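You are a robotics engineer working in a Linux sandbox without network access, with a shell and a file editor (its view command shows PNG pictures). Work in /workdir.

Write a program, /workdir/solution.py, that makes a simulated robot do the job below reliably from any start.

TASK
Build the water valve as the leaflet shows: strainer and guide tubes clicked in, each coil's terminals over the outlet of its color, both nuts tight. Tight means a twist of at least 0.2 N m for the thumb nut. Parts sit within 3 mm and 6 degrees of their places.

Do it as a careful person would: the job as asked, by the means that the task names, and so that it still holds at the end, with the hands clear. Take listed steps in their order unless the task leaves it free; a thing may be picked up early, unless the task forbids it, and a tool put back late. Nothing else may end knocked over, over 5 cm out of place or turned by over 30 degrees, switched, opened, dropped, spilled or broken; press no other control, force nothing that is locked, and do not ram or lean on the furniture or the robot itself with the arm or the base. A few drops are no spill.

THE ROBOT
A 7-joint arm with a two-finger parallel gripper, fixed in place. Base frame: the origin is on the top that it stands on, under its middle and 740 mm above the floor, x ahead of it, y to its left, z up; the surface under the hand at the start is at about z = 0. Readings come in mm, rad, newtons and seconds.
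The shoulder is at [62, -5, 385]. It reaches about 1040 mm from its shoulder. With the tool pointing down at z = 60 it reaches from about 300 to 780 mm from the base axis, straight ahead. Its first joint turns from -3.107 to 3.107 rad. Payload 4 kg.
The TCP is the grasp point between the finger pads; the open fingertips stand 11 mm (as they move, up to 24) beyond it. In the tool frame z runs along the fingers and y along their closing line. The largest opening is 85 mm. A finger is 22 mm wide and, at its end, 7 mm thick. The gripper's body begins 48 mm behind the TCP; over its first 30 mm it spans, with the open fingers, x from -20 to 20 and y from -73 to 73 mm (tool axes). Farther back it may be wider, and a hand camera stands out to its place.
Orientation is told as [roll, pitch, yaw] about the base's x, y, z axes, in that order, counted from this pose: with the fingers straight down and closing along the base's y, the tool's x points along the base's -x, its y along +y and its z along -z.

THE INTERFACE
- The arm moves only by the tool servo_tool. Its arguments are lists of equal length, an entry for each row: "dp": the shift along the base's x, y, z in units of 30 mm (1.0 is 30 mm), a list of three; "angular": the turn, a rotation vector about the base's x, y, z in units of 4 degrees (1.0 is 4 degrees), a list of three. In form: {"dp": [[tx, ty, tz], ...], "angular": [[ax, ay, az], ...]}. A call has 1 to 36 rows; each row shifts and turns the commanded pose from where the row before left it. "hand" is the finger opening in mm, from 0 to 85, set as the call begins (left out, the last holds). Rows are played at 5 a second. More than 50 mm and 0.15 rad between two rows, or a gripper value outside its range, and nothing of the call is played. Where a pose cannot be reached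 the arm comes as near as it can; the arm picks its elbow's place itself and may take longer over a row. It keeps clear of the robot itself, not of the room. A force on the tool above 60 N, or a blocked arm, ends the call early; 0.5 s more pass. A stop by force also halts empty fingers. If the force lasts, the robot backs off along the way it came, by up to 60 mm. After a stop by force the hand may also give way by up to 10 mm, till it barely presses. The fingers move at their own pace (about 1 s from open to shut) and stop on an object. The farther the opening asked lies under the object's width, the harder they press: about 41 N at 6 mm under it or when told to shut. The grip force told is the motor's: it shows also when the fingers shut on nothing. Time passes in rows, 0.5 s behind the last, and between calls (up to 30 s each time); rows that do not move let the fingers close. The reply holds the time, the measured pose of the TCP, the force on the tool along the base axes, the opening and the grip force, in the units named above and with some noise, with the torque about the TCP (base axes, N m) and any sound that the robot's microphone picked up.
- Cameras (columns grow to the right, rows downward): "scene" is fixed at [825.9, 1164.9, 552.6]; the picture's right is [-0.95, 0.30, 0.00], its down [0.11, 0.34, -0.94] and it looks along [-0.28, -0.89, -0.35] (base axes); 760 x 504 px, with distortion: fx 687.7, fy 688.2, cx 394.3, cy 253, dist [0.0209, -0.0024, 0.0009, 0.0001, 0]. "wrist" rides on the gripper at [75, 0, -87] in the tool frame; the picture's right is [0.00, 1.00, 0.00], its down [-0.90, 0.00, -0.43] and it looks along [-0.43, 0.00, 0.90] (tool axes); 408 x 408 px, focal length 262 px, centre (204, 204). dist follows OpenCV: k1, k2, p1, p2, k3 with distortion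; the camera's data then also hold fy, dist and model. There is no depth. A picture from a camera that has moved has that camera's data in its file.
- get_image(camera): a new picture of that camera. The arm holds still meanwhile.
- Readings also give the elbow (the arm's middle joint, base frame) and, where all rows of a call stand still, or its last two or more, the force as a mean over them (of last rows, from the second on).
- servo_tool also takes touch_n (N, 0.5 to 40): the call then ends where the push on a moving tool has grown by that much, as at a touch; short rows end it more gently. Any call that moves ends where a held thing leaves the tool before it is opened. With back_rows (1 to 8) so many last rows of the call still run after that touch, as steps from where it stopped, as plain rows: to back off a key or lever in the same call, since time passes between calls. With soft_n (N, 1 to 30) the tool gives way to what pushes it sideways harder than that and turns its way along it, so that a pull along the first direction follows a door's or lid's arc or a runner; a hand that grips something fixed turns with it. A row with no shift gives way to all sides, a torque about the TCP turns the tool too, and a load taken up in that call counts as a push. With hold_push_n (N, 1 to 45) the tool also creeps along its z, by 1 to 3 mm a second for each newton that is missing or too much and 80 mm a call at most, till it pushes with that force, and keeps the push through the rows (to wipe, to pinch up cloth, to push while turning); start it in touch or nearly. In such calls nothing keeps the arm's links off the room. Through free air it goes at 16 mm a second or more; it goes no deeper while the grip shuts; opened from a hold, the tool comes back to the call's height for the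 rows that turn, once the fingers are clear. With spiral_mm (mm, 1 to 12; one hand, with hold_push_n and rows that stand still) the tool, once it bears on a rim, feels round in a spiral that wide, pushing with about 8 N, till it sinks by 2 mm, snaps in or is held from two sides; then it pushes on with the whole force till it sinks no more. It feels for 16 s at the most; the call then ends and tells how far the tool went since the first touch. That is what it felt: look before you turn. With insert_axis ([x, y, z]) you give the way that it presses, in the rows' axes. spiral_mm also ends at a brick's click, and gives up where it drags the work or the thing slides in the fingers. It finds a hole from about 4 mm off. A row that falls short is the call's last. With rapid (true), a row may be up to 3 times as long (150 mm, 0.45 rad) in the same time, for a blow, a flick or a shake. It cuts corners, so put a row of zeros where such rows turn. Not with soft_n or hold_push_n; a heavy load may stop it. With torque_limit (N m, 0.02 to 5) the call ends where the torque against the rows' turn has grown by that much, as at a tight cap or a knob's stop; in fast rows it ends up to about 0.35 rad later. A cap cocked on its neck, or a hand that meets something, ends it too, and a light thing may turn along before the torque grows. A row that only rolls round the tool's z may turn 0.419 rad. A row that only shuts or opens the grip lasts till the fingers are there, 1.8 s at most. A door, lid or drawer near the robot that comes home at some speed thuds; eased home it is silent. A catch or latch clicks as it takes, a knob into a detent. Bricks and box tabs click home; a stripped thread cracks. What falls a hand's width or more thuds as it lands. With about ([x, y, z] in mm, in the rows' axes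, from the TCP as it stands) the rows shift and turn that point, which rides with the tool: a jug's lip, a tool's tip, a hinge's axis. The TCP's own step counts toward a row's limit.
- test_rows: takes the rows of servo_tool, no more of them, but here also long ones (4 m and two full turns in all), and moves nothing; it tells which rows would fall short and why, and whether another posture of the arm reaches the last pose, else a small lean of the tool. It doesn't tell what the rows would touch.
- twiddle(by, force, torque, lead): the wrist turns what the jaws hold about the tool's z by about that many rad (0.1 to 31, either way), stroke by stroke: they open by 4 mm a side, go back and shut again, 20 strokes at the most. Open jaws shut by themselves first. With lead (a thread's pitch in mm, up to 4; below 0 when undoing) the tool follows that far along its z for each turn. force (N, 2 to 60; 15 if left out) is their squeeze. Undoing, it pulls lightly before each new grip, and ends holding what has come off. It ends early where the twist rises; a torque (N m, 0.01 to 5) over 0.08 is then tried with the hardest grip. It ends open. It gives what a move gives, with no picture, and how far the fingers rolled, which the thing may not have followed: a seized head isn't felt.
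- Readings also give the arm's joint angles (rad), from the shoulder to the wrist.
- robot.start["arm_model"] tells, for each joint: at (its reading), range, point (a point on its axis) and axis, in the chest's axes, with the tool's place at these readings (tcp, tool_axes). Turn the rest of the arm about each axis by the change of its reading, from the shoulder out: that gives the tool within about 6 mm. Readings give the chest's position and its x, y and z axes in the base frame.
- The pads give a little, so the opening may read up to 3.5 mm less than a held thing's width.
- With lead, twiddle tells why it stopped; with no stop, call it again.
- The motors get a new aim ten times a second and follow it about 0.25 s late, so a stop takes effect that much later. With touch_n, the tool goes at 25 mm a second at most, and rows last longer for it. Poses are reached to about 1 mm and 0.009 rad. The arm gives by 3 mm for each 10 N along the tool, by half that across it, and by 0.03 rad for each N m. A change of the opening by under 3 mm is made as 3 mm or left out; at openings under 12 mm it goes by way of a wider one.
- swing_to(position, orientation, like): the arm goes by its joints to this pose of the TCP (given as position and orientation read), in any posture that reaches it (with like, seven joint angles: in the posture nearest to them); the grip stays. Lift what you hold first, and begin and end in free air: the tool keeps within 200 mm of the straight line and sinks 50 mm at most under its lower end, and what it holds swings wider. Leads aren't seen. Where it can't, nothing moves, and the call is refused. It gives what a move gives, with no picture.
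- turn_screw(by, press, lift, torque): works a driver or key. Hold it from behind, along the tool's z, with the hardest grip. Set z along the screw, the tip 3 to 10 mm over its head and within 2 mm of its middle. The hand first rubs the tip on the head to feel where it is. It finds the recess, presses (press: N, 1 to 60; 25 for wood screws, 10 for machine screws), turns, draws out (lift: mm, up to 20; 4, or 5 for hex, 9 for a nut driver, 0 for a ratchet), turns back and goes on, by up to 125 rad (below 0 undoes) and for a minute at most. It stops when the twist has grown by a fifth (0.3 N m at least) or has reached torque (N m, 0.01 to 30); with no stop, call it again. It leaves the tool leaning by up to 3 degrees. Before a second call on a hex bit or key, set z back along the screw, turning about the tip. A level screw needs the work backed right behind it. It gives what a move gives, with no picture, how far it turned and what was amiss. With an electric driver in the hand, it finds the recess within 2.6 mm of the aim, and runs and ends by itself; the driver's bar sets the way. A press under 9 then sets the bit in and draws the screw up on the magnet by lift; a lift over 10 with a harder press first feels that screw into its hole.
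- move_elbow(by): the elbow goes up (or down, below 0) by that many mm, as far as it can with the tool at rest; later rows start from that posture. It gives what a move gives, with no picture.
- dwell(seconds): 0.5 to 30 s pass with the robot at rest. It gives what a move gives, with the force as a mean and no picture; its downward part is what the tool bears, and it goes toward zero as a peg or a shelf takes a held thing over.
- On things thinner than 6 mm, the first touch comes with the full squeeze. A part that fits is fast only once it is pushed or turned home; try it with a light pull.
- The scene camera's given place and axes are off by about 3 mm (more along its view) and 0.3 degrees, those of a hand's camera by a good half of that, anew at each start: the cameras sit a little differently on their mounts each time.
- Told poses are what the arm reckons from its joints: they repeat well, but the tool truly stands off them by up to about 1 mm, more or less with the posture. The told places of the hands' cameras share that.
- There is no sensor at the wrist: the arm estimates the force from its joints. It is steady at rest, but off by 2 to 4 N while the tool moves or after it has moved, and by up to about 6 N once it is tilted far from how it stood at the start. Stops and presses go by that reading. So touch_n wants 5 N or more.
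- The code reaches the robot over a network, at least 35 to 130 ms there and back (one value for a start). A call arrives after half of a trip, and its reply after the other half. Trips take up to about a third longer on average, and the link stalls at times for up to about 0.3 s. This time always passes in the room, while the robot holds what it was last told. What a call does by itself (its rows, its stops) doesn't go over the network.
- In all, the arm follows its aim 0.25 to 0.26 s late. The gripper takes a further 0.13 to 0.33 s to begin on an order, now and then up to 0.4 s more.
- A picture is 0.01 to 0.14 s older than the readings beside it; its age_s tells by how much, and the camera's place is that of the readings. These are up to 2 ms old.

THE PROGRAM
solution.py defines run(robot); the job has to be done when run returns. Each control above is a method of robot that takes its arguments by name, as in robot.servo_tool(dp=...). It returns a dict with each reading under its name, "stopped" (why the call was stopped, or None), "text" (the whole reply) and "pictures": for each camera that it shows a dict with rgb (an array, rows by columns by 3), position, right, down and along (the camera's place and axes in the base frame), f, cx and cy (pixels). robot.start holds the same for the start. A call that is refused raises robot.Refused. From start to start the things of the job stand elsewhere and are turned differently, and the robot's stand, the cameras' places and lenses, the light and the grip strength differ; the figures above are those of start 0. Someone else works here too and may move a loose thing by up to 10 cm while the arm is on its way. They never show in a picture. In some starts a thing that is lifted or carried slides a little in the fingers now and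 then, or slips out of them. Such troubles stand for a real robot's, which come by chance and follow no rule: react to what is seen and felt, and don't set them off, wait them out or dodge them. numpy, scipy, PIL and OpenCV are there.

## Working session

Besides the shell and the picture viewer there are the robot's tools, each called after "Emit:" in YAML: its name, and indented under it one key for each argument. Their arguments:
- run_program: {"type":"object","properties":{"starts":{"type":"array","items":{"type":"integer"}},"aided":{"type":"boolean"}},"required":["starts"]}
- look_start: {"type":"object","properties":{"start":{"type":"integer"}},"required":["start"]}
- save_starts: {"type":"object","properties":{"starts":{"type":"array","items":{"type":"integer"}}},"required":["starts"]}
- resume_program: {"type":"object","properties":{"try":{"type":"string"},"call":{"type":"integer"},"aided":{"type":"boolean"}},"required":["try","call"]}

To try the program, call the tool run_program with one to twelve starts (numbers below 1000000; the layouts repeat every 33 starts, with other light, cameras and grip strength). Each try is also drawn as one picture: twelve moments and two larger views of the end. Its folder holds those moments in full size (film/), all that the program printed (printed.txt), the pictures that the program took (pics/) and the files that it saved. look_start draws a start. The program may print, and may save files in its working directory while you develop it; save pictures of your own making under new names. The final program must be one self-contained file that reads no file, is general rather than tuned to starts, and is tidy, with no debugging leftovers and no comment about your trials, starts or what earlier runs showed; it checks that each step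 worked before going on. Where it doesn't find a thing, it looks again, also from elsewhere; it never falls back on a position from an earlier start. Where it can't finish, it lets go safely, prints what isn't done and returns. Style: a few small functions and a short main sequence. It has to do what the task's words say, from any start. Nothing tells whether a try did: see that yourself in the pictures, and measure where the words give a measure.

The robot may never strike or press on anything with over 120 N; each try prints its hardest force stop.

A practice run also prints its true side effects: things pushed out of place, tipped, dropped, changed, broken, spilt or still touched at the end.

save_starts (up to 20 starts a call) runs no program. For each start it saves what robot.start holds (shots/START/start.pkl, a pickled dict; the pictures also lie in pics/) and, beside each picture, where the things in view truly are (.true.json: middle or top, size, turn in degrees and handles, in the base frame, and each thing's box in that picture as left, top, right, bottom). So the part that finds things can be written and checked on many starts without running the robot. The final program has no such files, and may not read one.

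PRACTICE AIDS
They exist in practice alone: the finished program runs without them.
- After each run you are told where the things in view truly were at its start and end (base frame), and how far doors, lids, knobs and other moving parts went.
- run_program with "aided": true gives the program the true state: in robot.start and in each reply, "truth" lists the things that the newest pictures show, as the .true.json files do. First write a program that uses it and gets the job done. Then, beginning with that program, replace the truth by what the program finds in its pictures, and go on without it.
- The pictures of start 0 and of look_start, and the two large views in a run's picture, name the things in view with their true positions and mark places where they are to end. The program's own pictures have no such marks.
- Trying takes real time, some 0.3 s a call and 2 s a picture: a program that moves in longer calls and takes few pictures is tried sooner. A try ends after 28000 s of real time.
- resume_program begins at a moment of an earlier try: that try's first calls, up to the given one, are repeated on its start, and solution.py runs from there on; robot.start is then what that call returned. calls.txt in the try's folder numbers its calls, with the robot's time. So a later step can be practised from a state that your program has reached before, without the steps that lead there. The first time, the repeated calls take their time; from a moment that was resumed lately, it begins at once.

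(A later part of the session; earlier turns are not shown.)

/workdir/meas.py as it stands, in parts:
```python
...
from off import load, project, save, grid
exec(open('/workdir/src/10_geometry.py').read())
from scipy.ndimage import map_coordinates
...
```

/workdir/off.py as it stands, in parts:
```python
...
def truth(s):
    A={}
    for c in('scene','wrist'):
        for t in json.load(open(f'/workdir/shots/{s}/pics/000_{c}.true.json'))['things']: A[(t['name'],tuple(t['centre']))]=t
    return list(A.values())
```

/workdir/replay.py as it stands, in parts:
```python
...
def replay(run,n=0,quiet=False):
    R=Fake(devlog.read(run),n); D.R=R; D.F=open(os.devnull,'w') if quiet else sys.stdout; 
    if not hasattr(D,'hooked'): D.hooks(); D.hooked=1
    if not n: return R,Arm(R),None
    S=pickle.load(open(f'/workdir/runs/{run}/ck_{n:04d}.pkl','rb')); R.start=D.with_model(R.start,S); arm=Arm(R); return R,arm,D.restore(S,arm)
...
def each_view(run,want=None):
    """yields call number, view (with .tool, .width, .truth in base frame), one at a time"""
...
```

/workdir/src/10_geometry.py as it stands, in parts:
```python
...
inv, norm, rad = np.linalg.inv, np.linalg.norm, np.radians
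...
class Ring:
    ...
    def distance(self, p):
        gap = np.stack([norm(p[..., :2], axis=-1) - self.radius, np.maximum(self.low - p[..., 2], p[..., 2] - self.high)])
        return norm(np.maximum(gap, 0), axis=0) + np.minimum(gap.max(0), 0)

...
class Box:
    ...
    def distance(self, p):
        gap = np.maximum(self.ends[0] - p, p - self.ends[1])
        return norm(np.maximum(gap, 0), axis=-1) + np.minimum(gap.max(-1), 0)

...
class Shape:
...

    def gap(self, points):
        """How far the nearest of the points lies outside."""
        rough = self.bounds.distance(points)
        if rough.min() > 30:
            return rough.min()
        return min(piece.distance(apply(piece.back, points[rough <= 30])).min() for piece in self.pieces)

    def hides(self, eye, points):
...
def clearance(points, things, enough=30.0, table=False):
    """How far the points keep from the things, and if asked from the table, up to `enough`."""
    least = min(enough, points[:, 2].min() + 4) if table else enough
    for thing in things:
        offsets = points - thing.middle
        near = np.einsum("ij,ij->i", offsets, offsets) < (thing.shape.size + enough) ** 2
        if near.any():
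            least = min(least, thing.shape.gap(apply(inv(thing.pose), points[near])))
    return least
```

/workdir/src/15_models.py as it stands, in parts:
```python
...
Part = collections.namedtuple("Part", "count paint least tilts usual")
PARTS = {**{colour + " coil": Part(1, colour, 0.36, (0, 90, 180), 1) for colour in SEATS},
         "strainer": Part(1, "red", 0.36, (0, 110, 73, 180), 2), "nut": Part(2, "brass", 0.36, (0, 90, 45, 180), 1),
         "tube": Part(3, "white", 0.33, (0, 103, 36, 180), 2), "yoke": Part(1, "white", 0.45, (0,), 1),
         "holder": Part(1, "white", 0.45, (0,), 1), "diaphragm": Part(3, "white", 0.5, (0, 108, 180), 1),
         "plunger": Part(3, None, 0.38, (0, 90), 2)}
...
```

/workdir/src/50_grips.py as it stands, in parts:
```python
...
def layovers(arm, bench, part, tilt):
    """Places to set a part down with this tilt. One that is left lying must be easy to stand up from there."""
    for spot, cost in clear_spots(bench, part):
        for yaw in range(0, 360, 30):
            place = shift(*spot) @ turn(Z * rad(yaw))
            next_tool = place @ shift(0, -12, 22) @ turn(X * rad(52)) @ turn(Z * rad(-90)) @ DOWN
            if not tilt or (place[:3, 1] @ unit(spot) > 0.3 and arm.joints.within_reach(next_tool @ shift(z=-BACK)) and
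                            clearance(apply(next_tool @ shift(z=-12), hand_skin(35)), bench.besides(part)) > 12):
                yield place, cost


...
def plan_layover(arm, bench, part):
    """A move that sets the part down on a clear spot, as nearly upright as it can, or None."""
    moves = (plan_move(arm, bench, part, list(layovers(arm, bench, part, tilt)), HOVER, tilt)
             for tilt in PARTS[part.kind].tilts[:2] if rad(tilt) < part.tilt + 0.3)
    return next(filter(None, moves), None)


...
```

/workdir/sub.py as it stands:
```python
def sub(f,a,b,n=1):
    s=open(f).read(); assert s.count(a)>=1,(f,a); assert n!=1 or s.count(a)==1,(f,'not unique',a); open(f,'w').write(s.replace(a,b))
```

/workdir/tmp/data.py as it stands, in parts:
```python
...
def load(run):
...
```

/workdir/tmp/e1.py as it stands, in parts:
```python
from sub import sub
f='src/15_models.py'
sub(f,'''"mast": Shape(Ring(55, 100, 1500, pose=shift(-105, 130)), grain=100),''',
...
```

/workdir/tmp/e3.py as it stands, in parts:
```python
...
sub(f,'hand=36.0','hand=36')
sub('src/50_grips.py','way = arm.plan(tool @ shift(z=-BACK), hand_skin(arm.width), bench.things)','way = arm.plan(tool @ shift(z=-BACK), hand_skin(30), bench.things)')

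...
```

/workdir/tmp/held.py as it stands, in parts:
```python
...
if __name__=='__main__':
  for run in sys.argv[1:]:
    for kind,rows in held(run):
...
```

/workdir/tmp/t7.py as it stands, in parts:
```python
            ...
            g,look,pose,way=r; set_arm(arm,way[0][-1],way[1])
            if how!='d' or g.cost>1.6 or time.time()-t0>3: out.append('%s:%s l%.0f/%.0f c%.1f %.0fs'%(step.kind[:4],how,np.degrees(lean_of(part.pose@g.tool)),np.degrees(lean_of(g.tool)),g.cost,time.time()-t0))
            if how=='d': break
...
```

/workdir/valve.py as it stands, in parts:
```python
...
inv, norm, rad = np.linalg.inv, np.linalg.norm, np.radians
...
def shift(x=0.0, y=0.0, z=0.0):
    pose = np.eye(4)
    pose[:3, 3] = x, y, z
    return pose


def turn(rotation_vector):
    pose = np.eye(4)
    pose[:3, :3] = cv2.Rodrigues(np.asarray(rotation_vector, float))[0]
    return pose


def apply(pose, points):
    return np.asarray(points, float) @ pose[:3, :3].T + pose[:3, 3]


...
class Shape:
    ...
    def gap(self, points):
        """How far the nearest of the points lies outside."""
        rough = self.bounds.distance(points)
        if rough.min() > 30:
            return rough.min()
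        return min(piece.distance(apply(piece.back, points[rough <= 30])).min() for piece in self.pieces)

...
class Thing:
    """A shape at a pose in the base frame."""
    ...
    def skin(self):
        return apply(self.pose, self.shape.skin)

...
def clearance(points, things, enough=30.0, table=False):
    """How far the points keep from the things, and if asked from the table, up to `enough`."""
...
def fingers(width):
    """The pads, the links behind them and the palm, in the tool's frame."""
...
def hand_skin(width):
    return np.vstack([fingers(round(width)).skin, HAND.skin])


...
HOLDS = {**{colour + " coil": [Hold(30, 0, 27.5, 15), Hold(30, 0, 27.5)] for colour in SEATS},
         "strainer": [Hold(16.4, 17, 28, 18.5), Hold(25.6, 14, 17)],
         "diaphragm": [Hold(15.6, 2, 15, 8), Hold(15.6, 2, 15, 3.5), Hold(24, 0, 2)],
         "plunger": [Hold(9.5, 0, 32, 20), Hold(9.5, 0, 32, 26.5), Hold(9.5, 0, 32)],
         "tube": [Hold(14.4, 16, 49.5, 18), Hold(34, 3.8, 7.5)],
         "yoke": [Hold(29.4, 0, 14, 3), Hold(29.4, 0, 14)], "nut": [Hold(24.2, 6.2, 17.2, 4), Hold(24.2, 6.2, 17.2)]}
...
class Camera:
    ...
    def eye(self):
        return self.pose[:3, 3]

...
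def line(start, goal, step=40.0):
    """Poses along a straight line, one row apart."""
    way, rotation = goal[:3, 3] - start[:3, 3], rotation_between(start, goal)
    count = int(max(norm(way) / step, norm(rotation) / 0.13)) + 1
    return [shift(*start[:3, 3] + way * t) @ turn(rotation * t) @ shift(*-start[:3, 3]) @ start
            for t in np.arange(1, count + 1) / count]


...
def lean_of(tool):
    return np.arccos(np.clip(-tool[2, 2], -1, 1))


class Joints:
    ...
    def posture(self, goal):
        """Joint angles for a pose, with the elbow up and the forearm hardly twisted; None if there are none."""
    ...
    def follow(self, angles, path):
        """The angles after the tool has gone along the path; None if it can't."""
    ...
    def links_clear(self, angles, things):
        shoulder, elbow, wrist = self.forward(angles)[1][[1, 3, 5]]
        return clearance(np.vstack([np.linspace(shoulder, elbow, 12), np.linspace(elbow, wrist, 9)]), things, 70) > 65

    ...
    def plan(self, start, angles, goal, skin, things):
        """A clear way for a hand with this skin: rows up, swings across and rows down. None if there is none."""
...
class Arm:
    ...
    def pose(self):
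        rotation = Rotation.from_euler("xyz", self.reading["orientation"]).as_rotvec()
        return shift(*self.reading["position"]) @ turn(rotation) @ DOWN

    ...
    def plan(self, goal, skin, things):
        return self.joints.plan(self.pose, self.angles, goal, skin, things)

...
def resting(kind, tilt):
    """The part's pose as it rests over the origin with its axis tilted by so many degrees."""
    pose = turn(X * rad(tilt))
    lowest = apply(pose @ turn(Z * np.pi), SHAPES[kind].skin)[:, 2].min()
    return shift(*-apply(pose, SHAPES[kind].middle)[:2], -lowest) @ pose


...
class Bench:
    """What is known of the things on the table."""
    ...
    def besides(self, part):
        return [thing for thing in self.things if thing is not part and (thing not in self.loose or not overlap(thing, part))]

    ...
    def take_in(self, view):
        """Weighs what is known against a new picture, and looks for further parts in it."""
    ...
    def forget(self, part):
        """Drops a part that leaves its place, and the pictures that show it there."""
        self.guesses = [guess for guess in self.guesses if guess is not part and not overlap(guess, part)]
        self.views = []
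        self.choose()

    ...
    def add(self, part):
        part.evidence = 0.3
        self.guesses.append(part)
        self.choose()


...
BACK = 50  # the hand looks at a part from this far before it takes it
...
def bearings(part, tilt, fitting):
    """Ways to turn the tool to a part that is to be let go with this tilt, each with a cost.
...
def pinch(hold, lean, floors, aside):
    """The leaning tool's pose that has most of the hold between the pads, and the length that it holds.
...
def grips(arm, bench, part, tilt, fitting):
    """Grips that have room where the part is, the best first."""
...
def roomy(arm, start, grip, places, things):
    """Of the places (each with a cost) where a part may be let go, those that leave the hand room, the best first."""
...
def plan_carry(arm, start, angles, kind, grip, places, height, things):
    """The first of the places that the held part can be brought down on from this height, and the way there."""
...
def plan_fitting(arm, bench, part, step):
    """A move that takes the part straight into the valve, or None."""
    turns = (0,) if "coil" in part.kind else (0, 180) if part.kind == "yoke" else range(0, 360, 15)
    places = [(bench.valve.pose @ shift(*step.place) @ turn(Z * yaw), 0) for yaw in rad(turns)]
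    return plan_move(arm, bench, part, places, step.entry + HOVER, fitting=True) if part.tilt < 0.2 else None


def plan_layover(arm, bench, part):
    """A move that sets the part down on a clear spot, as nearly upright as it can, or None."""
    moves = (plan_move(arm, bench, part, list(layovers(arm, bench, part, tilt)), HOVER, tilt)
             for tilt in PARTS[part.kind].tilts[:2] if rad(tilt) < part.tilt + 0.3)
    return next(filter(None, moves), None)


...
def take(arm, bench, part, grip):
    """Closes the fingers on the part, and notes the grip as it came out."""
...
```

```bash
cd /workdir && cat dev.py devhooks.py solution.py replay.py tmp/t8.py build.sh sub.py
```

```text
"""dev harness: logging, checkpoints, resume"""
import sys,time,pickle,os,traceback,glob,types,copy
import valve as M
from valve import *
import devlog
np.set_printoptions(suppress=True,linewidth=200,precision=1)
STD=('time','position','orientation','ft_force','moment','width','finger_force','joint angles','elbow','chest position','chest axes','mean force',"joints allow a turn about the tool's z of")
R=None; F=None; last_step=None; BENCH=None
def say(*a):
    print('[%d %.0fs]'%(R.n,R.time),*a,file=F,flush=True)
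def extra(r): return ' / '.join(l for l in r.get('text','').split('\n') if l.split(':')[0] not in STD)
class Robot(devlog.Logged):
    time=0; truth=()
    def _put(s,name,kw,r):
        super()._put(name,kw,r); s.time=r.get('time',s.time); s.truth=r.get('truth',s.truth)
        if R and name!='get_image' and (extra(r) or r.get('stopped')): say('   ',name,{k:v for k,v in kw.items() if k not in('dp','angular','like','position','orientation')},'->',extra(r).split('; the commanded')[0][:400])
def DEV(tag,arm,seated=None):
    global last_step,BENCH
    if isinstance(tag,Step):
        BENCH=seated
        if tag!=last_step: say('=== STEP',tag.kind,tag.place)
        if not arm.load and not arm.dropped and not arm.holds and (tag!=last_step or seated.fallen):
            arm.call('dwell',seconds=.5); checkpoint(arm,seated)
        last_step=tag; return
    e=(arm.pose[:3,3]-seated[:3,3]) if seated is not None else ''
    say(tag,e,np.degrees(rotation_between(seated,arm.pose)) if seated is not None else '','F',arm.reading['ft_force'],'w',arm.width,arm.reading['finger_force'])
M.DEV=DEV
def T(t): return '%s%s t%.0f'%(t.kind,t.middle.round(0),np.degrees(t.tilt)) if t is not None else None
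def wrapf(name,after):
    f=getattr(M,name)
    def g(*a,**k):
        t0=time.time(); r=f(*a,**k)
        try: after(r,time.time()-t0,*a,**k)
        except Exception: traceback.print_exc(file=F)
        return r
    setattr(M,name,g)
def state(arm,bench):
    return dict(offset=arm.offset,eye=arm.eye,valve=bench.valve.pose,leaflet=bench.room[0].pose,wood=arm.wood,unseen=bench.unseen,fallen=set(bench.fallen),tight=[STEPS.index(s) for s in bench.tight],
        built=[(t.kind,t.pose) for t in bench.built.values()],steps=[STEPS.index(s) for s in bench.built],guesses=[(t.kind,t.pose,t.evidence) for t in bench.guesses])
def restore(S,arm):
    arm.offset=S['offset']; b=Bench(Thing('valve',S['valve']),Thing('leaflet',S['leaflet'])); arm.wood=S['wood']
    b.unseen=S['unseen'].copy() if 'unseen' in S and len(S['unseen'])==len(b.unseen) else b.unseen*.05
    b.fallen=set(S.get('fallen',())); b.tight={STEPS[i] for i in S.get('tight',())}
    b.built={STEPS[i]:Thing(*t) for i,t in zip(S.get('steps',range(99)),S['built'])}
    for k,p,e in S['guesses']: t=Thing(k,p); t.evidence=e; b.guesses.append(t)
    b.choose(); return b
def hooks():
    import devhooks; devhooks.install(sys.modules[__name__])
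def begin(robot,limit=900):
    global R,F
    F=open('dev.txt','w'); R=Robot(robot,limit); M.print=lambda *a: say('PRINT',*a); hooks(); return R
def resumed(robot):
    """the checkpoint that fits this start, if it is a resumed one"""
    st=robot.start
    if st.get('time',0)<1: return None
    C=[(norm(np.array(S['position'])-st['position'])+abs(S['time']-st['time'])/8+100*abs(np.array(S['q'])-st['joint angles']).max(),f,S) for f in glob.glob('/workdir/runs/*/ck_*.pkl') for S in [pickle.load(open(f,'rb'))]]
    d,f,S=min(C,key=lambda c:c[0]); print('checkpoint',f[14:],round(d,1))
    if d>12: raise SystemExit('no checkpoint')
    return S
def with_model(st,S):
    pose=shift(*st['position'])@turn(Rotation.from_euler('xyz',st['orientation']).as_rotvec())@DOWN
    return {**st,**S['model'],'pictures':{'wrist':{'position':apply(pose,S.get('eye',(75,0,-87)))}}}
def checkpoint(arm,bench):
    S=state(arm,bench); S.update(position=arm.reading['position'],q=arm.angles,time=arm.reading['time'],model={k:R.start[k] for k in('arm_model','chest position')})
    if not isinstance(R,devlog.Logged): return
    pickle.dump(S,open('ck_%04d.pkl'%R.n,'wb'))
from valve import *
def install(D):
    say,T,M=D.say,D.T,D.M
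    def true(part):
        c=[t for t in getattr(D.R,'truth',()) if part.kind.split()[-1] in t['name'] and (part.kind[-4:]!='coil' or part.kind==t['name']) and 'centre' in t]
        t=min(c,key=lambda t:norm(part.middle-t['centre']),default=None)
        return '' if t is None else '| true %s t%s'%((t['centre']-part.middle).round(0),t.get('tilt'))
    def reloc(r,dt,bench,part,view,**k):
        D.R.note('relocate',kind=part.kind,before=part.pose,after=None if r is None else r.pose,cam=view.pose)
        say('relocate',T(part),'->',None if r is None else '%s %s t%.0f score %.2f'%((r.middle-part.middle).round(1),np.degrees(rotation_between(part.pose,r.pose)).round(0),np.degrees(r.tilt),match(r,view.without([t for t in bench.assembly if t is not part]),bench.besides(part))[0]),true(r or part))
    D.wrapf('relocate',reloc)
    def plan(r,dt,arm,bench,part,places,height,tilt=0,fitting=False):
        g=r and r.grip
        say('plan',T(part),'e%.2f'%part.evidence,'fit' if fitting else 'tilt%d'%tilt,'%.0fs'%dt,g and 'lean %.0f/%.0f w%.0f/%.0f tcp%s'%(np.degrees(lean_of(part.pose@g.take)),np.degrees(lean_of(g.rest@g.tool)),g.width,g.opening,g.tool[:3,3].round(0)))
    D.wrapf('plan_move',plan)
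    D.wrapf('plan_drag',lambda r,dt,arm,bench,part: say('drag',T(part),'valve frame',apply(inv(bench.valve.pose),part.middle).round(0),'%.0fs'%dt,r and ((r.pull@bench.valve.pose[:3,:3]).round(0),round(np.degrees(lean_of(r.tool))))))
    D.wrapf('survey',lambda r,dt,arm,bench,done: say('surveyed %.0fs'%dt,'missing',{k:bench.missing(k,.06) for k in PARTS if bench.missing(k,.06)},[T(p)+' e%.2f'%p.evidence for p in bench.loose if p.kind in bench.fallen]))
    def take(r,dt,arm,bench,part,grip): say('took',part.kind,'w',arm.width,'f',arm.reading['finger_force'],'off',(inv(part.pose@grip.take)@arm.pose)[:3,3].round(1))
    D.wrapf('take',take)
    f=M.sight
    def sight(arm,bench):
        kind,g=arm.load; view=f(arm,bench); tool=arm.load[1].tool; part=arm.held
        D.R.note('show',things=[(kind,part.pose)])
        say('sight',kind,'moved',(apply(inv(tool),SHAPES[kind].middle)-apply(inv(g.tool),SHAPES[kind].middle)).round(1),np.degrees(rotation_between(inv(g.tool),inv(tool))).round(1),'w',arm.width,'score %.2f'%match(part,view,bench.things)[0],true(part))
        return view
    M.sight=sight
    t0=M.Arm.travel
    def travel(arm,way,hand=None):
        if arm.load and way:
            say('carry','swings %d top %.0f'%(len(way.swings),max(p[2,3] for p,_ in way.swings)) if way.swings else 'glide %d rows top %.0f'%(len(way.rows),max(p[2,3] for p in way.rows)))
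            rng=getattr(D,'rng',None)
            if rng and not way.swings and D.drops.get(D.last_step,0)<1 and rng.random()<D.chance:
                D.drops[D.last_step]=1; n=len(way.rows); k=int(rng.integers(max(1,n-7),n)) if rng.random()<.5 else int(rng.integers(2,n))
                for i in range(0,k,36): arm.play(way.rows[i:min(k,i+36)])
                arm.dropped=arm.held; w=arm.width; arm.load=None
                say('TESTDROP',T(arm.dropped),'valve frame',apply(inv(D.BENCH.valve.pose),arm.dropped.middle).round(0))
                arm.play(way.rows[k:k+2] if k<n-4 else [arm.pose]*2,hand=min(85,w+16))
                raise Trouble('dropped for practice')
        return t0(arm,way,hand)
    M.Arm.travel=travel
import sys; sys.path.insert(0,'/workdir')
import dev as D, valve as M, traceback, json, pickle
from valve import *
def mode(robot):
    for k,m in json.load(open('/workdir/tmp/modes.json')).items():
        p=pickle.load(open(f'/workdir/shots/{k}/start.pkl','rb'))['pictures']['scene']['position']
        if 'scene' in robot.start['pictures'] and norm(np.array(p)-robot.start['pictures']['scene']['position'])<1: return m
def run(robot):
    m=mode(robot); S=D.resumed(robot); robot=D.begin(robot,1500)
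    if S: robot.start=D.with_model(robot.start,S)
    arm=Arm(robot)
    try:
        if S: bench=D.restore(S,arm)
        else:
            bench=M.set_up(arm); D.say('offset',arm.offset[:3,3],np.degrees(rotation_between(np.eye(4),arm.offset)).round(2))
            M.survey(arm,bench,lambda gain:all_found(bench,gain))
            D.say('found',[D.T(t)+' e%.2f'%t.evidence for t in bench.loose])
        for step in STEPS[len(bench.built):] if not m else STEPS[-3:]:
            arm.call('dwell',seconds=.5); D.checkpoint(arm,bench); D.say('=== STEP',step.kind,step.place)
            M.do_step(arm,bench,step)
            if m=='torque' and step.kind=='nut':
                arm.move(arm.pose@shift(z=BACK))
                for t in (.35,.5,.7,1,1.5): arm.call('twiddle',by=3,force=20,torque=t,lead=1)
                arm.move(arm.pose@shift(z=-BACK)); break
        D.say('DONE'); arm.play(arm.joints.column(arm.pose,260))
    except Exception as e:
        print(repr(e)); traceback.print_exc(file=D.F)
"""replay a logged run offline from a checkpoint: replay(run, call) -> arm, bench"""
import sys,os,pickle,glob,types
import dev as D, valve as M, devlog
from offv import *
class End(BaseException): pass
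class Fake:
    Refused=KeyError
    def __init__(s,L,n):
        s.L={m:(name,kw,r) for m,name,kw,r,t in L if name!='note'}; s.n=n; s.start={**s.L[0][2],**s.L[n][2]}; s.time=0
    def note(s,*a,**k): pass
    def __getattr__(s,name):
        def call(**kw):
            s.n+=1
            if s.n not in s.L or s.L[s.n][0]!=name: raise End(f'{s.n} {name} vs {s.L.get(s.n,[0])[0]}')
            r=s.L[s.n][2]; s.time=r.get('time',s.time); return r
        return call
def replay(run,n=0,quiet=False):
    R=Fake(devlog.read(run),n); D.R=R; D.F=open(os.devnull,'w') if quiet else sys.stdout; 
    if not hasattr(D,'hooked'): D.hooks(); D.hooked=1
    if not n: return R,Arm(R),None
    S=pickle.load(open(f'/workdir/runs/{run}/ck_{n:04d}.pkl','rb')); R.start=D.with_model(R.start,S); arm=Arm(R); return R,arm,D.restore(S,arm)
def views(run,ck=None):
    """call number -> (arm pose, width, view) of all wrist pictures"""
    L=devlog.read(run); S=pickle.load(open(sorted(glob.glob(f'/workdir/runs/{run}/ck_*.pkl'))[0],'rb'))
    arm=Arm(types.SimpleNamespace(start=D.with_model(L[0][3],S))); arm.offset=S['offset']; out={}
    for n,name,kw,r,t in L:
        if 'position' in r: arm.reading=r
        if 'wrist' in r.get('pictures',{}): v=arm.view(r['pictures']['wrist']); v.tell_paints(S['wood']); v.tool=arm.pose; v.width=arm.width; out[n]=v
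    return out
def each_view(run,want=None):
    """yields call number, view (with .tool, .width, .truth in base frame), one at a time"""
    L=devlog.read(run); S=pickle.load(open(sorted(glob.glob(f'/workdir/runs/{run}/ck_*.pkl'))[0],'rb'))
    arm=Arm(types.SimpleNamespace(start=D.with_model(L[0][3],S))); arm.offset=S['offset']; arm.wood=S['wood']
    for n,name,kw,r,t in L:
        if 'position' in r: arm.reading=r
        if 'wrist' in r.get('pictures',{}) and (want is None or n in want):
            v=arm.view(r['pictures']['wrist']); v.tool=arm.pose; v.width=arm.width; v.truth=r.get('truth',[]); v.valve=Thing('valve',S['valve']); yield n,v
# offline planner test: every kind at every rest tilt
from replay import *
import time
R,arm,b=replay('017_start3',int(sorted(glob.glob('runs/017_start3/ck_*'))[0][-8:-4]),True)
rng=np.random.default_rng(1)
for kind in ('blue coil','strainer','nut','tube','diaphragm','plunger'):
    for tilt in PARTS[kind].tilts:
        out=[]
        for i in range(3):
            while True:
                p=apply(b.valve.pose,[rng.uniform(-300,300),rng.uniform(-150,130),0])
                part=Thing(kind,shift(*p)@turn(Z*rng.uniform(0,6.3))@resting(kind,tilt)@turn(Z*rad(rng.choice([70,290,180]))))
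                if clearance(part.skin,b.things)>20: break
            b.add(part); t=time.time(); step=[s for s in STEPS if s.kind==kind][0]
            m=plan_fitting(arm,b,part,step); tag='fit'
            if not m: m=plan_layover(arm,b,part); tag=m and 'to%.0f'%np.degrees(Thing(kind,m.grip.rest).tilt)
            w=m and plan_carry(arm,part.pose@m.grip.take,arm.joints.posture(part.pose@m.grip.take),kind,m.grip,itertools.islice(roomy(arm,part.pose@m.grip.take,m.grip,m.places,b.besides(part)),12),HOVER+(step.entry if tag=='fit' else 0),b.besides(part))
            out.append('r%d %s w%s %s %.0fs'%(norm(p),tag,m and m.grip.width,w and ('swing' if w[1].swings else 'glide%d'%len(w[1].rows)),time.time()-t)); b.forget(part)
        print(kind,tilt,out,flush=True)
#!/bin/bash
cd /workdir; cat src/[0-9]*.py > valve.py
def sub(f,a,b,n=1):
    s=open(f).read(); assert s.count(a)>=1,(f,a); assert n!=1 or s.count(a)==1,(f,'not unique',a); open(f,'w').write(s.replace(a,b))
```

```bash
cd /workdir && ./build.sh && export PYTHONPATH=$PYTHONPATH:tmp && cat > tmp/t9.py <<'EOF'
from replay import *
import time
R,arm,b=replay('017_start3',int(sorted(glob.glob('runs/017_start3/ck_*'))[0][-8:-4]),True)
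kind='nut'
p=apply(b.valve.pose,[200,100,0]); part=Thing(kind,shift(*p)@resting(kind,0))
print(p,clearance(part.skin,b.things))
b.add(part)
hold=HOLDS[kind][0]
tool,held=pinch(hold,0.0,((0,0,1,0),(0,0,1,0)),0)
print(tool,held)
print(part.shape.gap(apply(tool,fingers(round(hold.width)+3).skin)))
print(apply(np.eye(4),part.shape.skin)[:,2].min())
G=list(itertools.islice(grips(arm,b,part,0,True),5)); print(len(G))
g=G[0]; tool=part.pose@g.take
print(arm.pose, arm.angles)
look=arm.plan(tool@shift(z=-BACK),hand_skin(g.opening),b.things); print(look and 'ok')
for t in b.room: print(t.kind, arm.joints.links_clear(arm.angles,[t]), clearance(apply(arm.pose,hand_skin(85)),[t]))
EOF
python tmp/t9.py
```

```text
[ 244.81 -314.35    0.  ] -4.7
[[-1.    0.    0.    0.  ]
 [ 0.    1.    0.    0.  ]
 [ 0.    0.   -1.   28.07]
 [ 0.    0.    0.    1.  ]] 11.0
1.6772457334548552
0.0
5
[[  0.82   0.58   0.   654.4 ]
 [  0.58  -0.82   0.    67.2 ]
 [  0.     0.    -1.   230.6 ]
 [  0.     0.     0.     1.  ]] [ 0.11  0.83 -0.01  1.16  0.01  1.15  0.5 ]
None
leaflet True 30.0
prop True 30.0
wall True 30.0
stand True 30.0
mast False 30.0
```

```bash
cd /workdir && export PYTHONPATH=$PYTHONPATH:tmp && python - <<'EOF'
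from sub import sub
sub('src/10_geometry.py','''    def gap(self, points):
        """How far the nearest of the points lies outside."""
        rough = self.bounds.distance(points)
        if rough.min() > 30:
            return rough.min()
        return min(piece.distance(apply(piece.back, points[rough <= 30])).min() for piece in self.pieces)
''','''    def gap(self, points, enough=30.0):
        """How far the nearest of the points lies outside, up to `enough`."""
        near = points[self.bounds.distance(points) < enough]
        return min(piece.distance(apply(piece.back, near)).min(initial=enough) for piece in self.pieces) if len(near) else enough
''')
sub('src/10_geometry.py','thing.shape.gap(apply(inv(thing.pose), points[near])))','thing.shape.gap(apply(inv(thing.pose), points[near]), enough))')
EOF
./build.sh; python tmp/t9.py | tail -7; time timeout 550 python tmp/t8.py
```

```text
 [  0.     0.     0.     1.  ]] [ 0.11  0.83 -0.01  1.16  0.01  1.15  0.5 ]
ok
leaflet True 30.0
prop True 30.0
wall True 30.0
stand True 30.0
mast True 30.0
blue coil 0 ['r322 fit w30 glide20 1s', 'r180 fit w30 glide12 1s', 'r329 fit w30 glide16 1s']
blue coil 90 ['r434 to0 w30 swing 2s', 'r347 to0 w30 glide28 4s', 'r580 to0 w30 glide28 1s']
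blue coil 180 ['r188 to90 w30 swing 3s', 'r573 to90 w30 glide25 2s', 'r272 to90 w30 swing 3s']
strainer 0 ['r194 fit w16.4 glide12 1s', 'r415 fit w16.4 glide9 1s', 'r454 fit w16.4 glide17 1s']
strainer 110 ['r429 to110 w25.6 glide21 2s', 'r466 to0 w25.6 glide32 1s', 'r201 to110 w25.6 glide13 1s']
strainer 73 ['r171 to0 w16.4 swing 4s', 'r491 to0 w25.6 glide26 2s', 'r207 to0 w16.4 glide18 1s']
strainer 180 ['r278 to110 w25.6 glide24 2s', 'r496 to110 w25.6 glide27 1s', 'r499 to110 w25.6 glide27 1s']
nut 0 ['r371 fit w24.2 glide15 1s', 'r275 fit w24.2 glide19 1s', 'r493 fit w24.2 glide14 0s']
nut 90 ['r290 to0 w24.2 glide29 1s', 'r442 to90 w24.2 swing 7s', 'r286 to0 w24.2 glide25 4s']Traceback (most recent call last):
  File "/workdir/tmp/t8.py", line 17, in <module>
    w=m and plan_carry(arm,part.pose@m.grip.take,arm.joints.posture(part.pose@m.grip.take),kind,m.grip,itertools.islice(roomy(arm,part.pose@m.grip.take,m.grip,m.places,b.besides(part)),12),HOVER+(step.entry if tag=='fit' else 0),b.besides(part))
            ~~~~~~~~~~^^^^^^^^^^^^^^^^^^^^^^^^^^^^^^^^^^^^^^^^^^^^^^^^^^^^^^^^^^^^^^^^^^^^^^^^^^^^^^^^^^^^^^^^^^^^^^^^^^^^^^^^^^^^^^^^^^^^^^^^^^^^^^^^^^^^^^^^^^^^^^^^^^^^^^^^^^^^^^^^^^^^^^^^^^^^^^^^^^^^^^^^^^^^^^^^^^^^^^^^^^^^^^^^^^^^^^^^^^^^^^^
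  File "/workdir/valve.py", line 1206, in plan_carry
    way = next(filter(None, ways), None)
  File "/workdir/valve.py", line 1204, in <genexpr>
    ways = (plan(start, angles, raised(goal, height), carried(grip, kind), things)
            ~~~~^^^^^^^^^^^^^^^^^^^^^^^^^^^^^^^^^^^^^^^^^^^^^^^^^^^^^^^^^^^^^^^^^^
  File "/workdir/valve.py", line 685, in glide
    count = int(max(norm(goal[:3, 3] - start[:3, 3]) / 22, abs(last - angles).max() / 0.1)) + 1
                                                               ~~~~~^~~~~~~~
TypeError: unsupported operand type(s) for -: 'float' and 'NoneType'

real	0m55.411s
user	0m47.733s
sys	0m0.235s
```

```bash
cd /workdir && export PYTHONPATH=$PYTHONPATH:tmp && python - <<'EOF'
from sub import sub
sub('tmp/t8.py','arm.joints.posture(part.pose@m.grip.take)','arm.joints.follow(m.way.angles,line(part.pose@m.grip.take@shift(z=-BACK),part.pose@m.grip.take))')
sub('tmp/t8.py',"('blue coil','strainer','nut','tube','diaphragm','plunger')","sys.argv[1:]")
EOF
time timeout 550 python tmp/t8.py nut tube diaphragm plunger
```

```text
nut 0 ['r185 fit w24.2 glide23 2s', 'r339 fit w24.2 glide17 1s', 'r322 fit w24.2 glide12 1s']
nut 90 ['r379 to0 w24.2 glide29 1s', 'r180 to90 w24.2 glide15 2s', 'r329 to0 w24.2 glide28 2s']
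nut 45 ['r434 to0 w24.2 glide19 1s', 'r292 to0 w24.2 glide23 2s', 'r347 to0 w24.2 glide15 1s']
nut 180 ['r580 to90 w24.2 glide24 5s', 'r188 to90 w24.2 swing 6s', 'r573 to90 w24.2 glide24 3s']
tube 0 ['r272 fit w14.4 glide16 1s', 'r194 fit w14.4 glide21 1s', 'r415 fit w14.4 glide12 1s']
tube 103 ['r454 to0 w34 glide29 2s', 'r429 to0 w14.4 glide29 2s', 'r201 to103 w34 glide14 2s']
tube 36 ['r491 to0 w14.4 glide15 1s', 'r347 to0 w14.4 glide12 1s', 'r207 to0 w14.4 glide18 1s']
tube 180 ['r278 to103 w34 glide27 2s', 'r496 to103 w34 glide27 1s', 'r499 to103 w34 glide27 1s']
diaphragm 0 ['r371 fit w15.6 glide23 1s', 'r275 fit w15.6 glide17 1s', 'r493 fit w15.6 glide17 1s']
diaphragm 108 ['r290 to108 w15.6 swing 1s', 'r442 to108 w24 swing 2s', 'r286 to108 w15.6 swing 2s']
diaphragm 180 ['r376 to108 w24 glide26 1s', 'r438 to108 w24 glide29 1s', 'r247 to108 w24 swing 3s']
plunger 0 ['r305 fit w9.5 glide8 1s', 'r295 fit w9.5 glide10 0s', 'r419 fit w9.5 glide18 1s']
plunger 90 ['r273 to90 w9.5 swing 3s', 'r315 to0 w9.5 glide27 2s', 'r203 to90 w9.5 glide20 2s']
real	1m10.188s
user	0m59.981s
sys	0m1.708s
```

```bash
cd /workdir && export PYTHONPATH=$PYTHONPATH:tmp && cat > tmp/t8.py <<'EOF'
# offline planner test: every kind at every rest tilt, chained till it fits
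from replay import *
import time
R,arm,b=replay('017_start3',int(sorted(glob.glob('runs/017_start3/ck_*'))[0][-8:-4]),True)
rng=np.random.default_rng(1)
for a in sys.argv[1:]:
    kind,tilt=a.split(':'); tilt=int(tilt)
    for i in range(4):
        out=[]
        while True:
            p=apply(b.valve.pose,[rng.uniform(-300,300),rng.uniform(-150,130),0])
            part=Thing(kind,shift(*p)@turn(Z*rng.uniform(0,6.3))@resting(kind,tilt)@turn(Z*rad(rng.choice([70,290,180]))))
            if clearance(part.skin,b.things)>20: break
        for k in range(5):
            b.add(part); t=time.time(); step=[s for s in STEPS if s.kind==kind][0]
            m=plan_fitting(arm,b,part,step); tag='fit'
            if not m: m=plan_layover(arm,b,part); tag=m and 'to%.0f'%np.degrees(Thing(kind,m.grip.rest).tilt)
            if m: tk=part.pose@m.grip.take
            w=m and plan_carry(arm,tk,arm.joints.follow(m.way.angles,line(tk@shift(z=-BACK),tk)),kind,m.grip,itertools.islice(roomy(arm,tk,m.grip,m.places,b.besides(part)),12),HOVER+(step.entry if tag=='fit' else 0),b.besides(part))
            out.append('r%d %s w%s %s %s %.0fs'%(norm(part.middle),tag,m and m.grip.width,m and 'l%.0f/%.0f'%(np.degrees(lean_of(tk)),np.degrees(lean_of(m.grip.rest@m.grip.tool))),w and ('swing' if w[1].swings else 'glide%d'%len(w[1].rows)),time.time()-t)); b.forget(part)
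            if tag=='fit' or not w: break
            part=Thing(kind,w[0]@m.grip.rest)
        print(kind,tilt,out,flush=True)
EOF
time timeout 550 python tmp/t8.py diaphragm:108 diaphragm:180 nut:180 "blue coil:180" strainer:110 tube:103 plunger:90
```

```text
diaphragm 108 ['r185 to108 w24 l12/12 glide14 3s', 'r412 to108 w15.6 l18/18 glide9 1s', 'r438 to108 w15.6 l18/18 glide8 1s', 'r438 to108 w15.6 l18/18 glide8 1s', 'r438 to108 w15.6 l18/18 glide8 1s']
diaphragm 108 ['r339 to108 w15.6 l18/18 swing 1s', 'r438 to108 w15.6 l18/18 glide8 2s', 'r438 to108 w15.6 l18/18 glide8 1s', 'r438 to108 w15.6 l18/18 glide8 1s', 'r438 to108 w15.6 l18/18 glide8 1s']
diaphragm 108 ['r322 to108 w15.6 l19/18 glide7 1s', 'r389 to108 w15.6 l18/18 glide4 1s', 'r389 to108 w15.6 l18/18 glide4 1s', 'r389 to108 w15.6 l18/18 glide4 1s', 'r389 to108 w15.6 l18/18 glide4 1s']
diaphragm 108 ['r180 to108 w24 l24/22 glide16 2s', 'r389 to108 w15.6 l18/18 glide4 1s', 'r389 to108 w15.6 l18/18 glide4 1s', 'r389 to108 w15.6 l18/18 glide4 1s', 'r389 to108 w15.6 l18/18 glide4 1s']
diaphragm 180 ['r329 to108 w24 l35/37 glide25 2s', 'r389 to108 w15.6 l18/18 glide4 1s', 'r389 to108 w15.6 l18/18 glide4 1s', 'r389 to108 w15.6 l18/18 glide4 1s', 'r389 to108 w15.6 l18/18 glide4 1s']
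diaphragm 180 ['r435 to108 w24 l35/37 glide29 1s', 'r389 to108 w15.6 l18/18 glide4 1s', 'r389 to108 w15.6 l18/18 glide4 1s', 'r389 to108 w15.6 l18/18 glide4 1s', 'r389 to108 w15.6 l18/18 glide4 1s']
diaphragm 180 ['r292 to108 w24 l30/42 swing 4s', 'r389 to108 w15.6 l18/18 glide4 1s', 'r389 to108 w15.6 l18/18 glide4 1s', 'r389 to108 w15.6 l18/18 glide4 1s', 'r389 to108 w15.6 l18/18 glide4 1s']
diaphragm 180 ['r347 to108 w24 l35/37 glide27 2s', 'r438 to108 w15.6 l18/18 glide9 1s', 'r438 to108 w15.6 l18/18 glide9 2s', 'r438 to108 w15.6 l18/18 glide9 2s', 'r438 to108 w15.6 l18/18 glide9 1s']
nut 180 ['r580 to90 w24.2 l45/45 glide24 4s', 'r389 to0 w24.2 l35/55 glide23 1s', 'r389 fit w24.2 l0/0 glide14 1s']
nut 180 ['r189 to90 w24.2 l45/45 swing 4s', 'r389 to0 w24.2 l35/55 glide23 1s', 'r389 fit w24.2 l0/0 glide14 1s']
nut 180 ['r573 to90 w24.2 l45/45 glide24 4s', 'r389 to0 w24.2 l35/55 glide23 1s', 'r389 fit w24.2 l0/0 glide14 1s']
nut 180 ['r272 to90 w24.2 l45/45 swing 4s', 'r438 to0 w24.2 l35/55 swing 3s', 'r438 fit w24.2 l0/0 glide25 1s']
blue coil 180 ['r194 to90 w30 l30/60 glide31 2s', 'r389 to0 w30 l40/50 glide23 1s', 'r389 fit w30 l0/0 glide18 1s']
blue coil 180 ['r415 to90 w30 l40/50 glide26 2s', 'r389 to0 w30 l40/50 glide23 2s', 'r389 fit w30 l0/0 swing 2s']
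blue coil 180 ['r454 to90 w30 l25/65 glide31 2s', 'r389 to0 w30 l40/50 glide23 1s', 'r389 fit w30 l0/0 glide18 1s']
blue coil 180 ['r429 None wNone None None 3s']
strainer 110 ['r466 to0 w25.6 l60/50 glide32 1s', 'r389 fit w16.4 l0/0 glide17 2s']
strainer 110 ['r202 to110 w25.6 l11/10 glide13 2s', 'r412 to0 w25.6 l50/60 glide52 5s', 'r438 fit w16.4 l0/0 glide20 2s']
strainer 110 ['r172 to110 w25.6 l32/25 glide16 2s', 'r389 to0 w25.6 l62/50 glide30 2s', 'r389 fit w16.4 l0/0 glide17 1s']
strainer 110 ['r491 to0 w25.6 l47/65 swing 2s', 'r389 fit w16.4 l0/0 glide17 1s']
tube 103 ['r207 to0 w14.4 l43/60 glide30 1s', 'r389 fit w14.4 l0/0 glide14 1s']
tube 103 ['r278 to0 w14.4 l39/65 swing 4s', 'r439 fit w14.4 l0/0 glide23 1s']
tube 103 ['r496 to0 w14.4 l33/70 glide34 1s', 'r389 fit w14.4 l0/0 glide14 1s']
tube 103 ['r493 to0 w14.4 l34/70 swing 4s', 'r389 fit w14.4 l0/0 glide14 1s']
plunger 90 ['r290 to0 w9.5 l20/70 swing 2s', 'r389 fit w9.5 l0/0 glide15 1s']
plunger 90 ['r442 to90 w9.5 l0/0 swing 3s', 'r438 to0 w9.5 l20/70 glide27 1s', 'r438 fit w9.5 l0/0 glide23 1s']
plunger 90 ['r286 to0 w9.5 l20/70 glide27 1s', 'r438 fit w9.5 l0/0 glide23 1s']
plunger 90 ['r438 to90 w9.5 l5/0 glide9 2s', 'r389 to0 w9.5 l20/70 glide25 2s', 'r389 fit w9.5 l0/0 glide15 1s']
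real	2m26.556s
user	2m7.893s
sys	0m2.073s
```

```bash
cd /workdir && export PYTHONPATH=$PYTHONPATH:tmp && cat > tmp/t9.py <<'EOF'
from replay import *
import time
R,arm,b=replay('017_start3',int(sorted(glob.glob('runs/017_start3/ck_*'))[0][-8:-4]),True)
kind='diaphragm'
part=Thing(kind,resting(kind,108))
print(part.pose, part.skin[:,2].max())
on_floor=part.pose
for (spun,spin,lean,rest),taking,cost in bearings(part,0,False):
    floors = tuple(tuple(pose[2].round(2)) for pose in (on_floor @ spun, rest))
    if abs(taking[2,1])<.05:
      for hold in HOLDS[kind]:
        tool,held=pinch(hold,lean,floors,0)
        print(np.degrees([spin,lean,lean_of(taking)]).round(),hold,round(held,1),tool[:3,3].round(1),part.shape.gap(apply(spun@tool,fingers(round(hold.width)+3).skin)).round(1))
EOF
python tmp/t9.py
```

```text
[[ 1.    0.    0.    0.  ]
 [ 0.   -0.31 -0.95  7.13]
 [ 0.    0.95 -0.31 12.01]
 [ 0.    0.    0.    1.  ]] 23.398349752952484
[90. 45. 63.] Hold(width=15.6, low=2, high=15, above=8) 0.0 [17.1  0.  11.1] 0.1
[90. 45. 63.] Hold(width=15.6, low=2, high=15, above=3.5) 0.0 [17.1  0.  11.1] 0.1
[90. 45. 63.] Hold(width=24, low=0, high=2, above=-99) 0.0 [16.9  0.   8.9] 1.9
[90. 50. 58.] Hold(width=15.6, low=2, high=15, above=8) 0.0 [18.5  0.   9.5] 0.2
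[90. 50. 58.] Hold(width=15.6, low=2, high=15, above=3.5) 0.0 [18.5  0.   9.5] 0.2
[90. 50. 58.] Hold(width=24, low=0, high=2, above=-99) 0.0 [18.3  0.   7.4] 1.8
[90. 55. 53.] Hold(width=15.6, low=2, high=15, above=8) 0.0 [19.8  0.   7.9] -0.3
[90. 55. 53.] Hold(width=15.6, low=2, high=15, above=3.5) 0.0 [19.8  0.   7.9] -0.3
[90. 55. 53.] Hold(width=24, low=0, high=2, above=-99) 0.0 [19.6  0.   5.7] 1.7
[90. 60. 48.] Hold(width=15.6, low=2, high=15, above=8) 0.0 [20.9  0.  23.1] -0.5
[90. 60. 48.] Hold(width=15.6, low=2, high=15, above=3.5) 0.1 [21.9  0.  25.4] 1.8
[90. 60. 48.] Hold(width=24, low=0, high=2, above=-99) 0.0 [20.7  0.   3.9] 1.6
[90. 65. 43.] Hold(width=15.6, low=2, high=15, above=8) 0.0 [21.9  0.  21.2] -0.9
[90. 65. 43.] Hold(width=15.6, low=2, high=15, above=3.5) 0.0 [21.9  0.  21.2] -0.9
[90. 65. 43.] Hold(width=24, low=0, high=2, above=-99) 0.0 [21.6  0.   2.1] 1.5
[90. 70. 38.] Hold(width=15.6, low=2, high=15, above=8) 0.0 [22.7  0.   2.3] -0.9
[90. 70. 38.] Hold(width=15.6, low=2, high=15, above=3.5) 0.0 [22.7  0.   2.3] -0.9
[90. 70. 38.] Hold(width=24, low=0, high=2, above=-99) 0.0 [22.4  0.   0.2] 1.5
[270. -70.  38.] Hold(width=15.6, low=2, high=15, above=8) 0.0 [-22.7   0.    2.3] -0.9
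[270. -70.  38.] Hold(width=15.6, low=2, high=15, above=3.5) 0.0 [-22.7   0.    2.3] -0.9
[270. -70.  38.] Hold(width=24, low=0, high=2, above=-99) 0.0 [-22.4   0.    0.2] 1.5
[270. -65.  43.] Hold(width=15.6, low=2, high=15, above=8) 0.0 [-21.9   0.    4.2] -0.7
[270. -65.  43.] Hold(width=15.6, low=2, high=15, above=3.5) 0.0 [-21.9   0.    4.2] -0.7
[270. -65.  43.] Hold(width=24, low=0, high=2, above=-99) 0.0 [-21.6   0.    2.1] 1.5
[270. -60.  48.] Hold(width=15.6, low=2, high=15, above=8) 0.0 [-20.9   0.    6.1] -0.4
[270. -60.  48.] Hold(width=15.6, low=2, high=15, above=3.5) 0.0 [-20.9   0.    6.1] -0.4
[270. -60.  48.] Hold(width=24, low=0, high=2, above=-99) 0.0 [-20.7   0.    3.9] 1.6
[270. -55.  53.] Hold(width=15.6, low=2, high=15, above=8) 0.0 [-19.8   0.    7.9] -0.3
[270. -55.  53.] Hold(width=15.6, low=2, high=15, above=3.5) 0.0 [-19.8   0.    7.9] -0.3
[270. -55.  53.] Hold(width=24, low=0, high=2, above=-99) 0.0 [-19.6   0.    5.7] 1.7
[270. -50.  58.] Hold(width=15.6, low=2, high=15, above=8) 0.0 [-18.5   0.   24.5] -0.1
[270. -50.  58.] Hold(width=15.6, low=2, high=15, above=3.5) 0.1 [-21.1   0.   27.5] 1.7
[270. -50.  58.] Hold(width=24, low=0, high=2, above=-99) 0.0 [-18.3   0.    7.4] 1.8
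[270. -45.  63.] Hold(width=15.6, low=2, high=15, above=8) 0.0 [-17.1   0.   11.1] 0.1
[270. -45.  63.] Hold(width=15.6, low=2, high=15, above=3.5) 0.6 [-19.2   0.   28.6] 1.7
[270. -45.  63.] Hold(width=24, low=0, high=2, above=-99) 0.0 [-16.9   0.    8.9] 1.9
```

```bash
cd /workdir && export PYTHONPATH=$PYTHONPATH:tmp && python - <<'EOF'
from sub import sub
sub('src/15_models.py','"diaphragm": Part(3, "white", 0.5, (0, 108, 180), 1)','"diaphragm": Part(3, "white", 0.5, (0, 30, 108, 180), 1)')
sub('src/50_grips.py','for tilt in PARTS[part.kind].tilts[:2] if rad(tilt) < part.tilt + 0.3)','for tilt in PARTS[part.kind].tilts if rad(tilt) < min(part.tilt + 0.3, 2))')
sub('src/50_grips.py','if not tilt or (place[:3, 1]','if tilt < 60 or (place[:3, 1]')
sub('tmp/t8.py','''part=Thing(kind,w[0]@m.grip.rest)''','''part=Thing(kind,w[0]@(m.grip.rest if tag!='to30' else np.eye(4)))''')
EOF
./build.sh; time timeout 550 python tmp/t8.py diaphragm:108 diaphragm:180 diaphragm:30; ls runs | tail -20; ls runs/017_start30 | head -40
```

```text
diaphragm 108 ['r185 to108 w24 l12/12 glide14 2s', 'r412 to30 w15.6 l18/60 glide26 1s', 'r438 fit w15.6 l0/0 glide23 1s']
diaphragm 108 ['r339 to30 w15.6 l18/60 glide26 1s', 'r438 fit w15.6 l0/0 glide23 1s']
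diaphragm 108 ['r322 to30 w15.6 l19/60 glide19 1s', 'r389 fit w15.6 l0/0 glide16 1s']
diaphragm 108 ['r180 to108 w24 l24/22 glide16 2s', 'r389 to30 w15.6 l18/60 glide22 1s', 'r389 fit w15.6 l0/0 glide16 1s']
diaphragm 180 ['r329 to108 w24 l35/37 glide25 2s', 'r389 to30 w15.6 l18/60 glide22 1s', 'r389 fit w15.6 l0/0 glide16 1s']
diaphragm 180 ['r435 to108 w24 l35/37 glide29 1s', 'r389 to30 w15.6 l18/60 glide22 1s', 'r389 fit w15.6 l0/0 glide16 1s']
diaphragm 180 ['r292 to108 w24 l30/42 swing 3s', 'r389 to30 w15.6 l18/60 glide22 1s', 'r389 fit w15.6 l0/0 glide16 1s']
diaphragm 180 ['r347 to108 w24 l35/37 glide27 1s', 'r438 to30 w15.6 l18/60 glide24 1s', 'r438 fit w15.6 l0/0 glide23 1s']
diaphragm 30 ['r580 to0 w15.6 l30/0 glide16 1s', 'r389 fit w15.6 l0/0 glide16 1s']
diaphragm 30 ['r189 to0 w15.6 l30/0 glide13 1s', 'r412 fit w15.6 l0/0 glide22 1s']
diaphragm 30 ['r573 to0 w15.6 l30/0 glide15 1s', 'r389 fit w15.6 l0/0 glide16 1s']
diaphragm 30 ['r273 to0 w15.6 l30/0 glide11 1s', 'r438 fit w15.6 l0/0 glide23 1s']
009_start9
010_start0
011_start0
012_start0
013_start0
014_start0
015_start0
016_start0
017_start0
017_start12
017_start15
017_start19
017_start2
017_start24
017_start26
017_start3
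017_start30
017_start5
017_start7
017_start9
calls.txt
ck_0026.pkl
ck_0046.pkl
ck_0081.pkl
ck_0137.pkl
dev.txt
film
film.png
log.pkl
pics
printed.txt
solution.py
real	0m32.533s
user	0m32.325s
sys	0m0.388s
```

```bash
cd /workdir && export PYTHONPATH=$PYTHONPATH:tmp && cat > tmp/sv.py <<'EOF'
# offline: feed the survey pictures of a run to a fresh bench, compare with truth
from replay import *
import time
def truthcmp(b,truth):
    out=[]; used=set()
    for t in truth.values():
        kind=next((k for k in PARTS if k.split()[-1] in t['name'] and (k[-4:]!='coil' or k==t['name'])),None)
        if kind is None or 'centre' not in t: continue
        c=[p for p in b.loose if p.kind==kind and norm(p.middle-t['centre'])<12]
        if not c: out.append('MISS %s %s'%(t['name'],apply(inv(b.valve.pose),t['centre']).round(0)))
        else:
            used.add(c[0])
            if c[0].evidence<.06: out.append('weak %s %.2f'%(t['name'],c[0].evidence))
            if norm(c[0].middle-t['centre'])>4.5 and kind!='holder': out.append('off %s %s'%(t['name'],(c[0].middle-t['centre']).round(0)))
    out+=['GHOST %s e%.2f %s'%(p.kind,p.evidence,apply(inv(b.valve.pose),p.middle).round(0)) for p in b.loose if p not in used]
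    return out
if __name__=='__main__':
  for run in sys.argv[1:]:
    ck=sorted(glob.glob(f'runs/{run}/ck_*'))[0]; n=int(ck[-8:-4]); S=pickle.load(open(ck,'rb'))
    b=Bench(Thing('valve',S['valve']),Thing('leaflet',S['leaflet'])); truth={}; t0=time.time(); k=0
    for m,v in each_view(run,range(1,n+1)):
        b.take_in(v); k+=1
        for t in v.truth: truth[t['name']]=t
    print(run,k,'views %.0fs'%(time.time()-t0),'unseen %.1f'%b.unseen.sum(),truthcmp(b,truth),flush=True)
EOF
(python tmp/sv.py 017_start{0,2,3,5,7,9} > tmp/o1.txt 2>&1 &  python tmp/sv.py 017_start{12,15,19,24,26,30} > tmp/o2.txt 2>&1; wait); cat tmp/o1.txt tmp/o2.txt
```

```text
017_start0 9 views 42s unseen 48.7 ['off brown coil [ 2. -4. -0.]', 'GHOST holder e0.32 [-270.   40.    8.]', 'GHOST tube e0.39 [ -94. -117.   13.]', 'GHOST diaphragm e0.60 [-160.  -18.    8.]', 'GHOST plunger e0.39 [-161. -153.   17.]', 'GHOST plunger e0.34 [-172.  110.   17.]', 'GHOST nut e0.39 [226. 121.   9.]', 'GHOST tube e0.20 [-313.  179.   13.]', 'GHOST diaphragm e0.22 [-454.   79.    8.]']
Traceback (most recent call last):
  File "/workdir/tmp/sv.py", line 19, in <module>
    ck=sorted(glob.glob(f'runs/{run}/ck_*'))[0]; n=int(ck[-8:-4]); S=pickle.load(open(ck,'rb'))
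       ~~~~~~~~~~~~~~~~~~~~~~~~~~~~~~~~~~~~~^^^
IndexError: list index out of range
017_start12 9 views 43s unseen 48.1 ['GHOST tube e0.40 [  3. 109.  13.]', 'GHOST plunger e0.60 [-76. -13.  20.]', 'GHOST diaphragm e0.60 [-164.  -20.    8.]', 'GHOST diaphragm e0.60 [ -15. -104.    8.]', 'GHOST tube e0.26 [-340.  -42.   13.]', 'GHOST nut e0.28 [ 301. -137.    9.]', 'GHOST plunger e0.19 [-363. -143.   17.]']
017_start15 13 views 36s unseen 26.1 ['GHOST holder e0.60 [-261.   42.    8.]', 'GHOST tube e0.60 [-82. 121.  13.]', 'GHOST tube e0.51 [-417.   33.   13.]', 'GHOST plunger e0.60 [-269. -199.   17.]', 'GHOST nut e0.60 [-17.  92.   9.]', 'GHOST diaphragm e0.60 [  16. -157.    8.]', 'GHOST diaphragm e0.38 [-366.  181.    8.]', 'GHOST plunger e0.09 [-257.   93.    5.]']
017_start19 16 views 31s unseen 29.7 ['off green coil [-4.  1. -0.]', 'GHOST holder e0.44 [-295.  -77.    8.]', 'GHOST tube e0.60 [ -63. -101.   13.]', 'GHOST tube e0.51 [-157.   15.   13.]', 'GHOST plunger e0.60 [ -50. -163.   17.]', 'GHOST nut e0.60 [ 28. 108.   9.]', 'GHOST diaphragm e0.60 [-395.  175.    8.]', 'GHOST diaphragm e0.60 [-257.  175.    8.]', 'GHOST plunger e0.06 [-177.  -67.    5.]']
017_start24 10 views 20s unseen 41.0 ['GHOST holder e0.21 [-270.   39.    8.]', 'GHOST nut e0.60 [319.  65.   9.]', 'GHOST diaphragm e0.52 [  -6. -148.    8.]', 'GHOST plunger e0.31 [-210.  126.   17.]', 'GHOST tube e0.19 [-417.  -10.   13.]', 'GHOST diaphragm e0.36 [-336.  110.    8.]', 'GHOST tube e0.12 [-278.  162.   13.]', 'GHOST plunger e0.15 [-187. -222.   17.]']
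017_start26 11 views 29s unseen 31.4 ['GHOST holder e0.48 [-269.   40.    8.]', 'GHOST diaphragm e0.60 [-83. 101.   8.]', 'GHOST diaphragm e0.54 [-152. -240.    8.]', 'GHOST plunger e0.37 [-40.  49.  20.]', 'GHOST tube e0.17 [-446.   24.   13.]', 'GHOST plunger e0.23 [-220.  163.   17.]', 'GHOST tube e0.09 [-264.  310.   13.]', 'GHOST nut e0.10 [189. 133.   9.]']
017_start30 9 views 35s unseen 79.3 ['GHOST holder e0.26 [-269.   38.    8.]', 'GHOST plunger e0.60 [-24. 136.  17.]', 'GHOST plunger e0.59 [-77.  12.  20.]', 'GHOST diaphragm e0.60 [-143.   46.    8.]', 'GHOST tube e0.27 [-117. -218.   13.]', 'GHOST nut e0.50 [355. 105.   9.]', 'GHOST diaphragm e0.31 [-321.  -35.    8.]', 'GHOST tube e0.08 [-452.  -75.   13.]']
```

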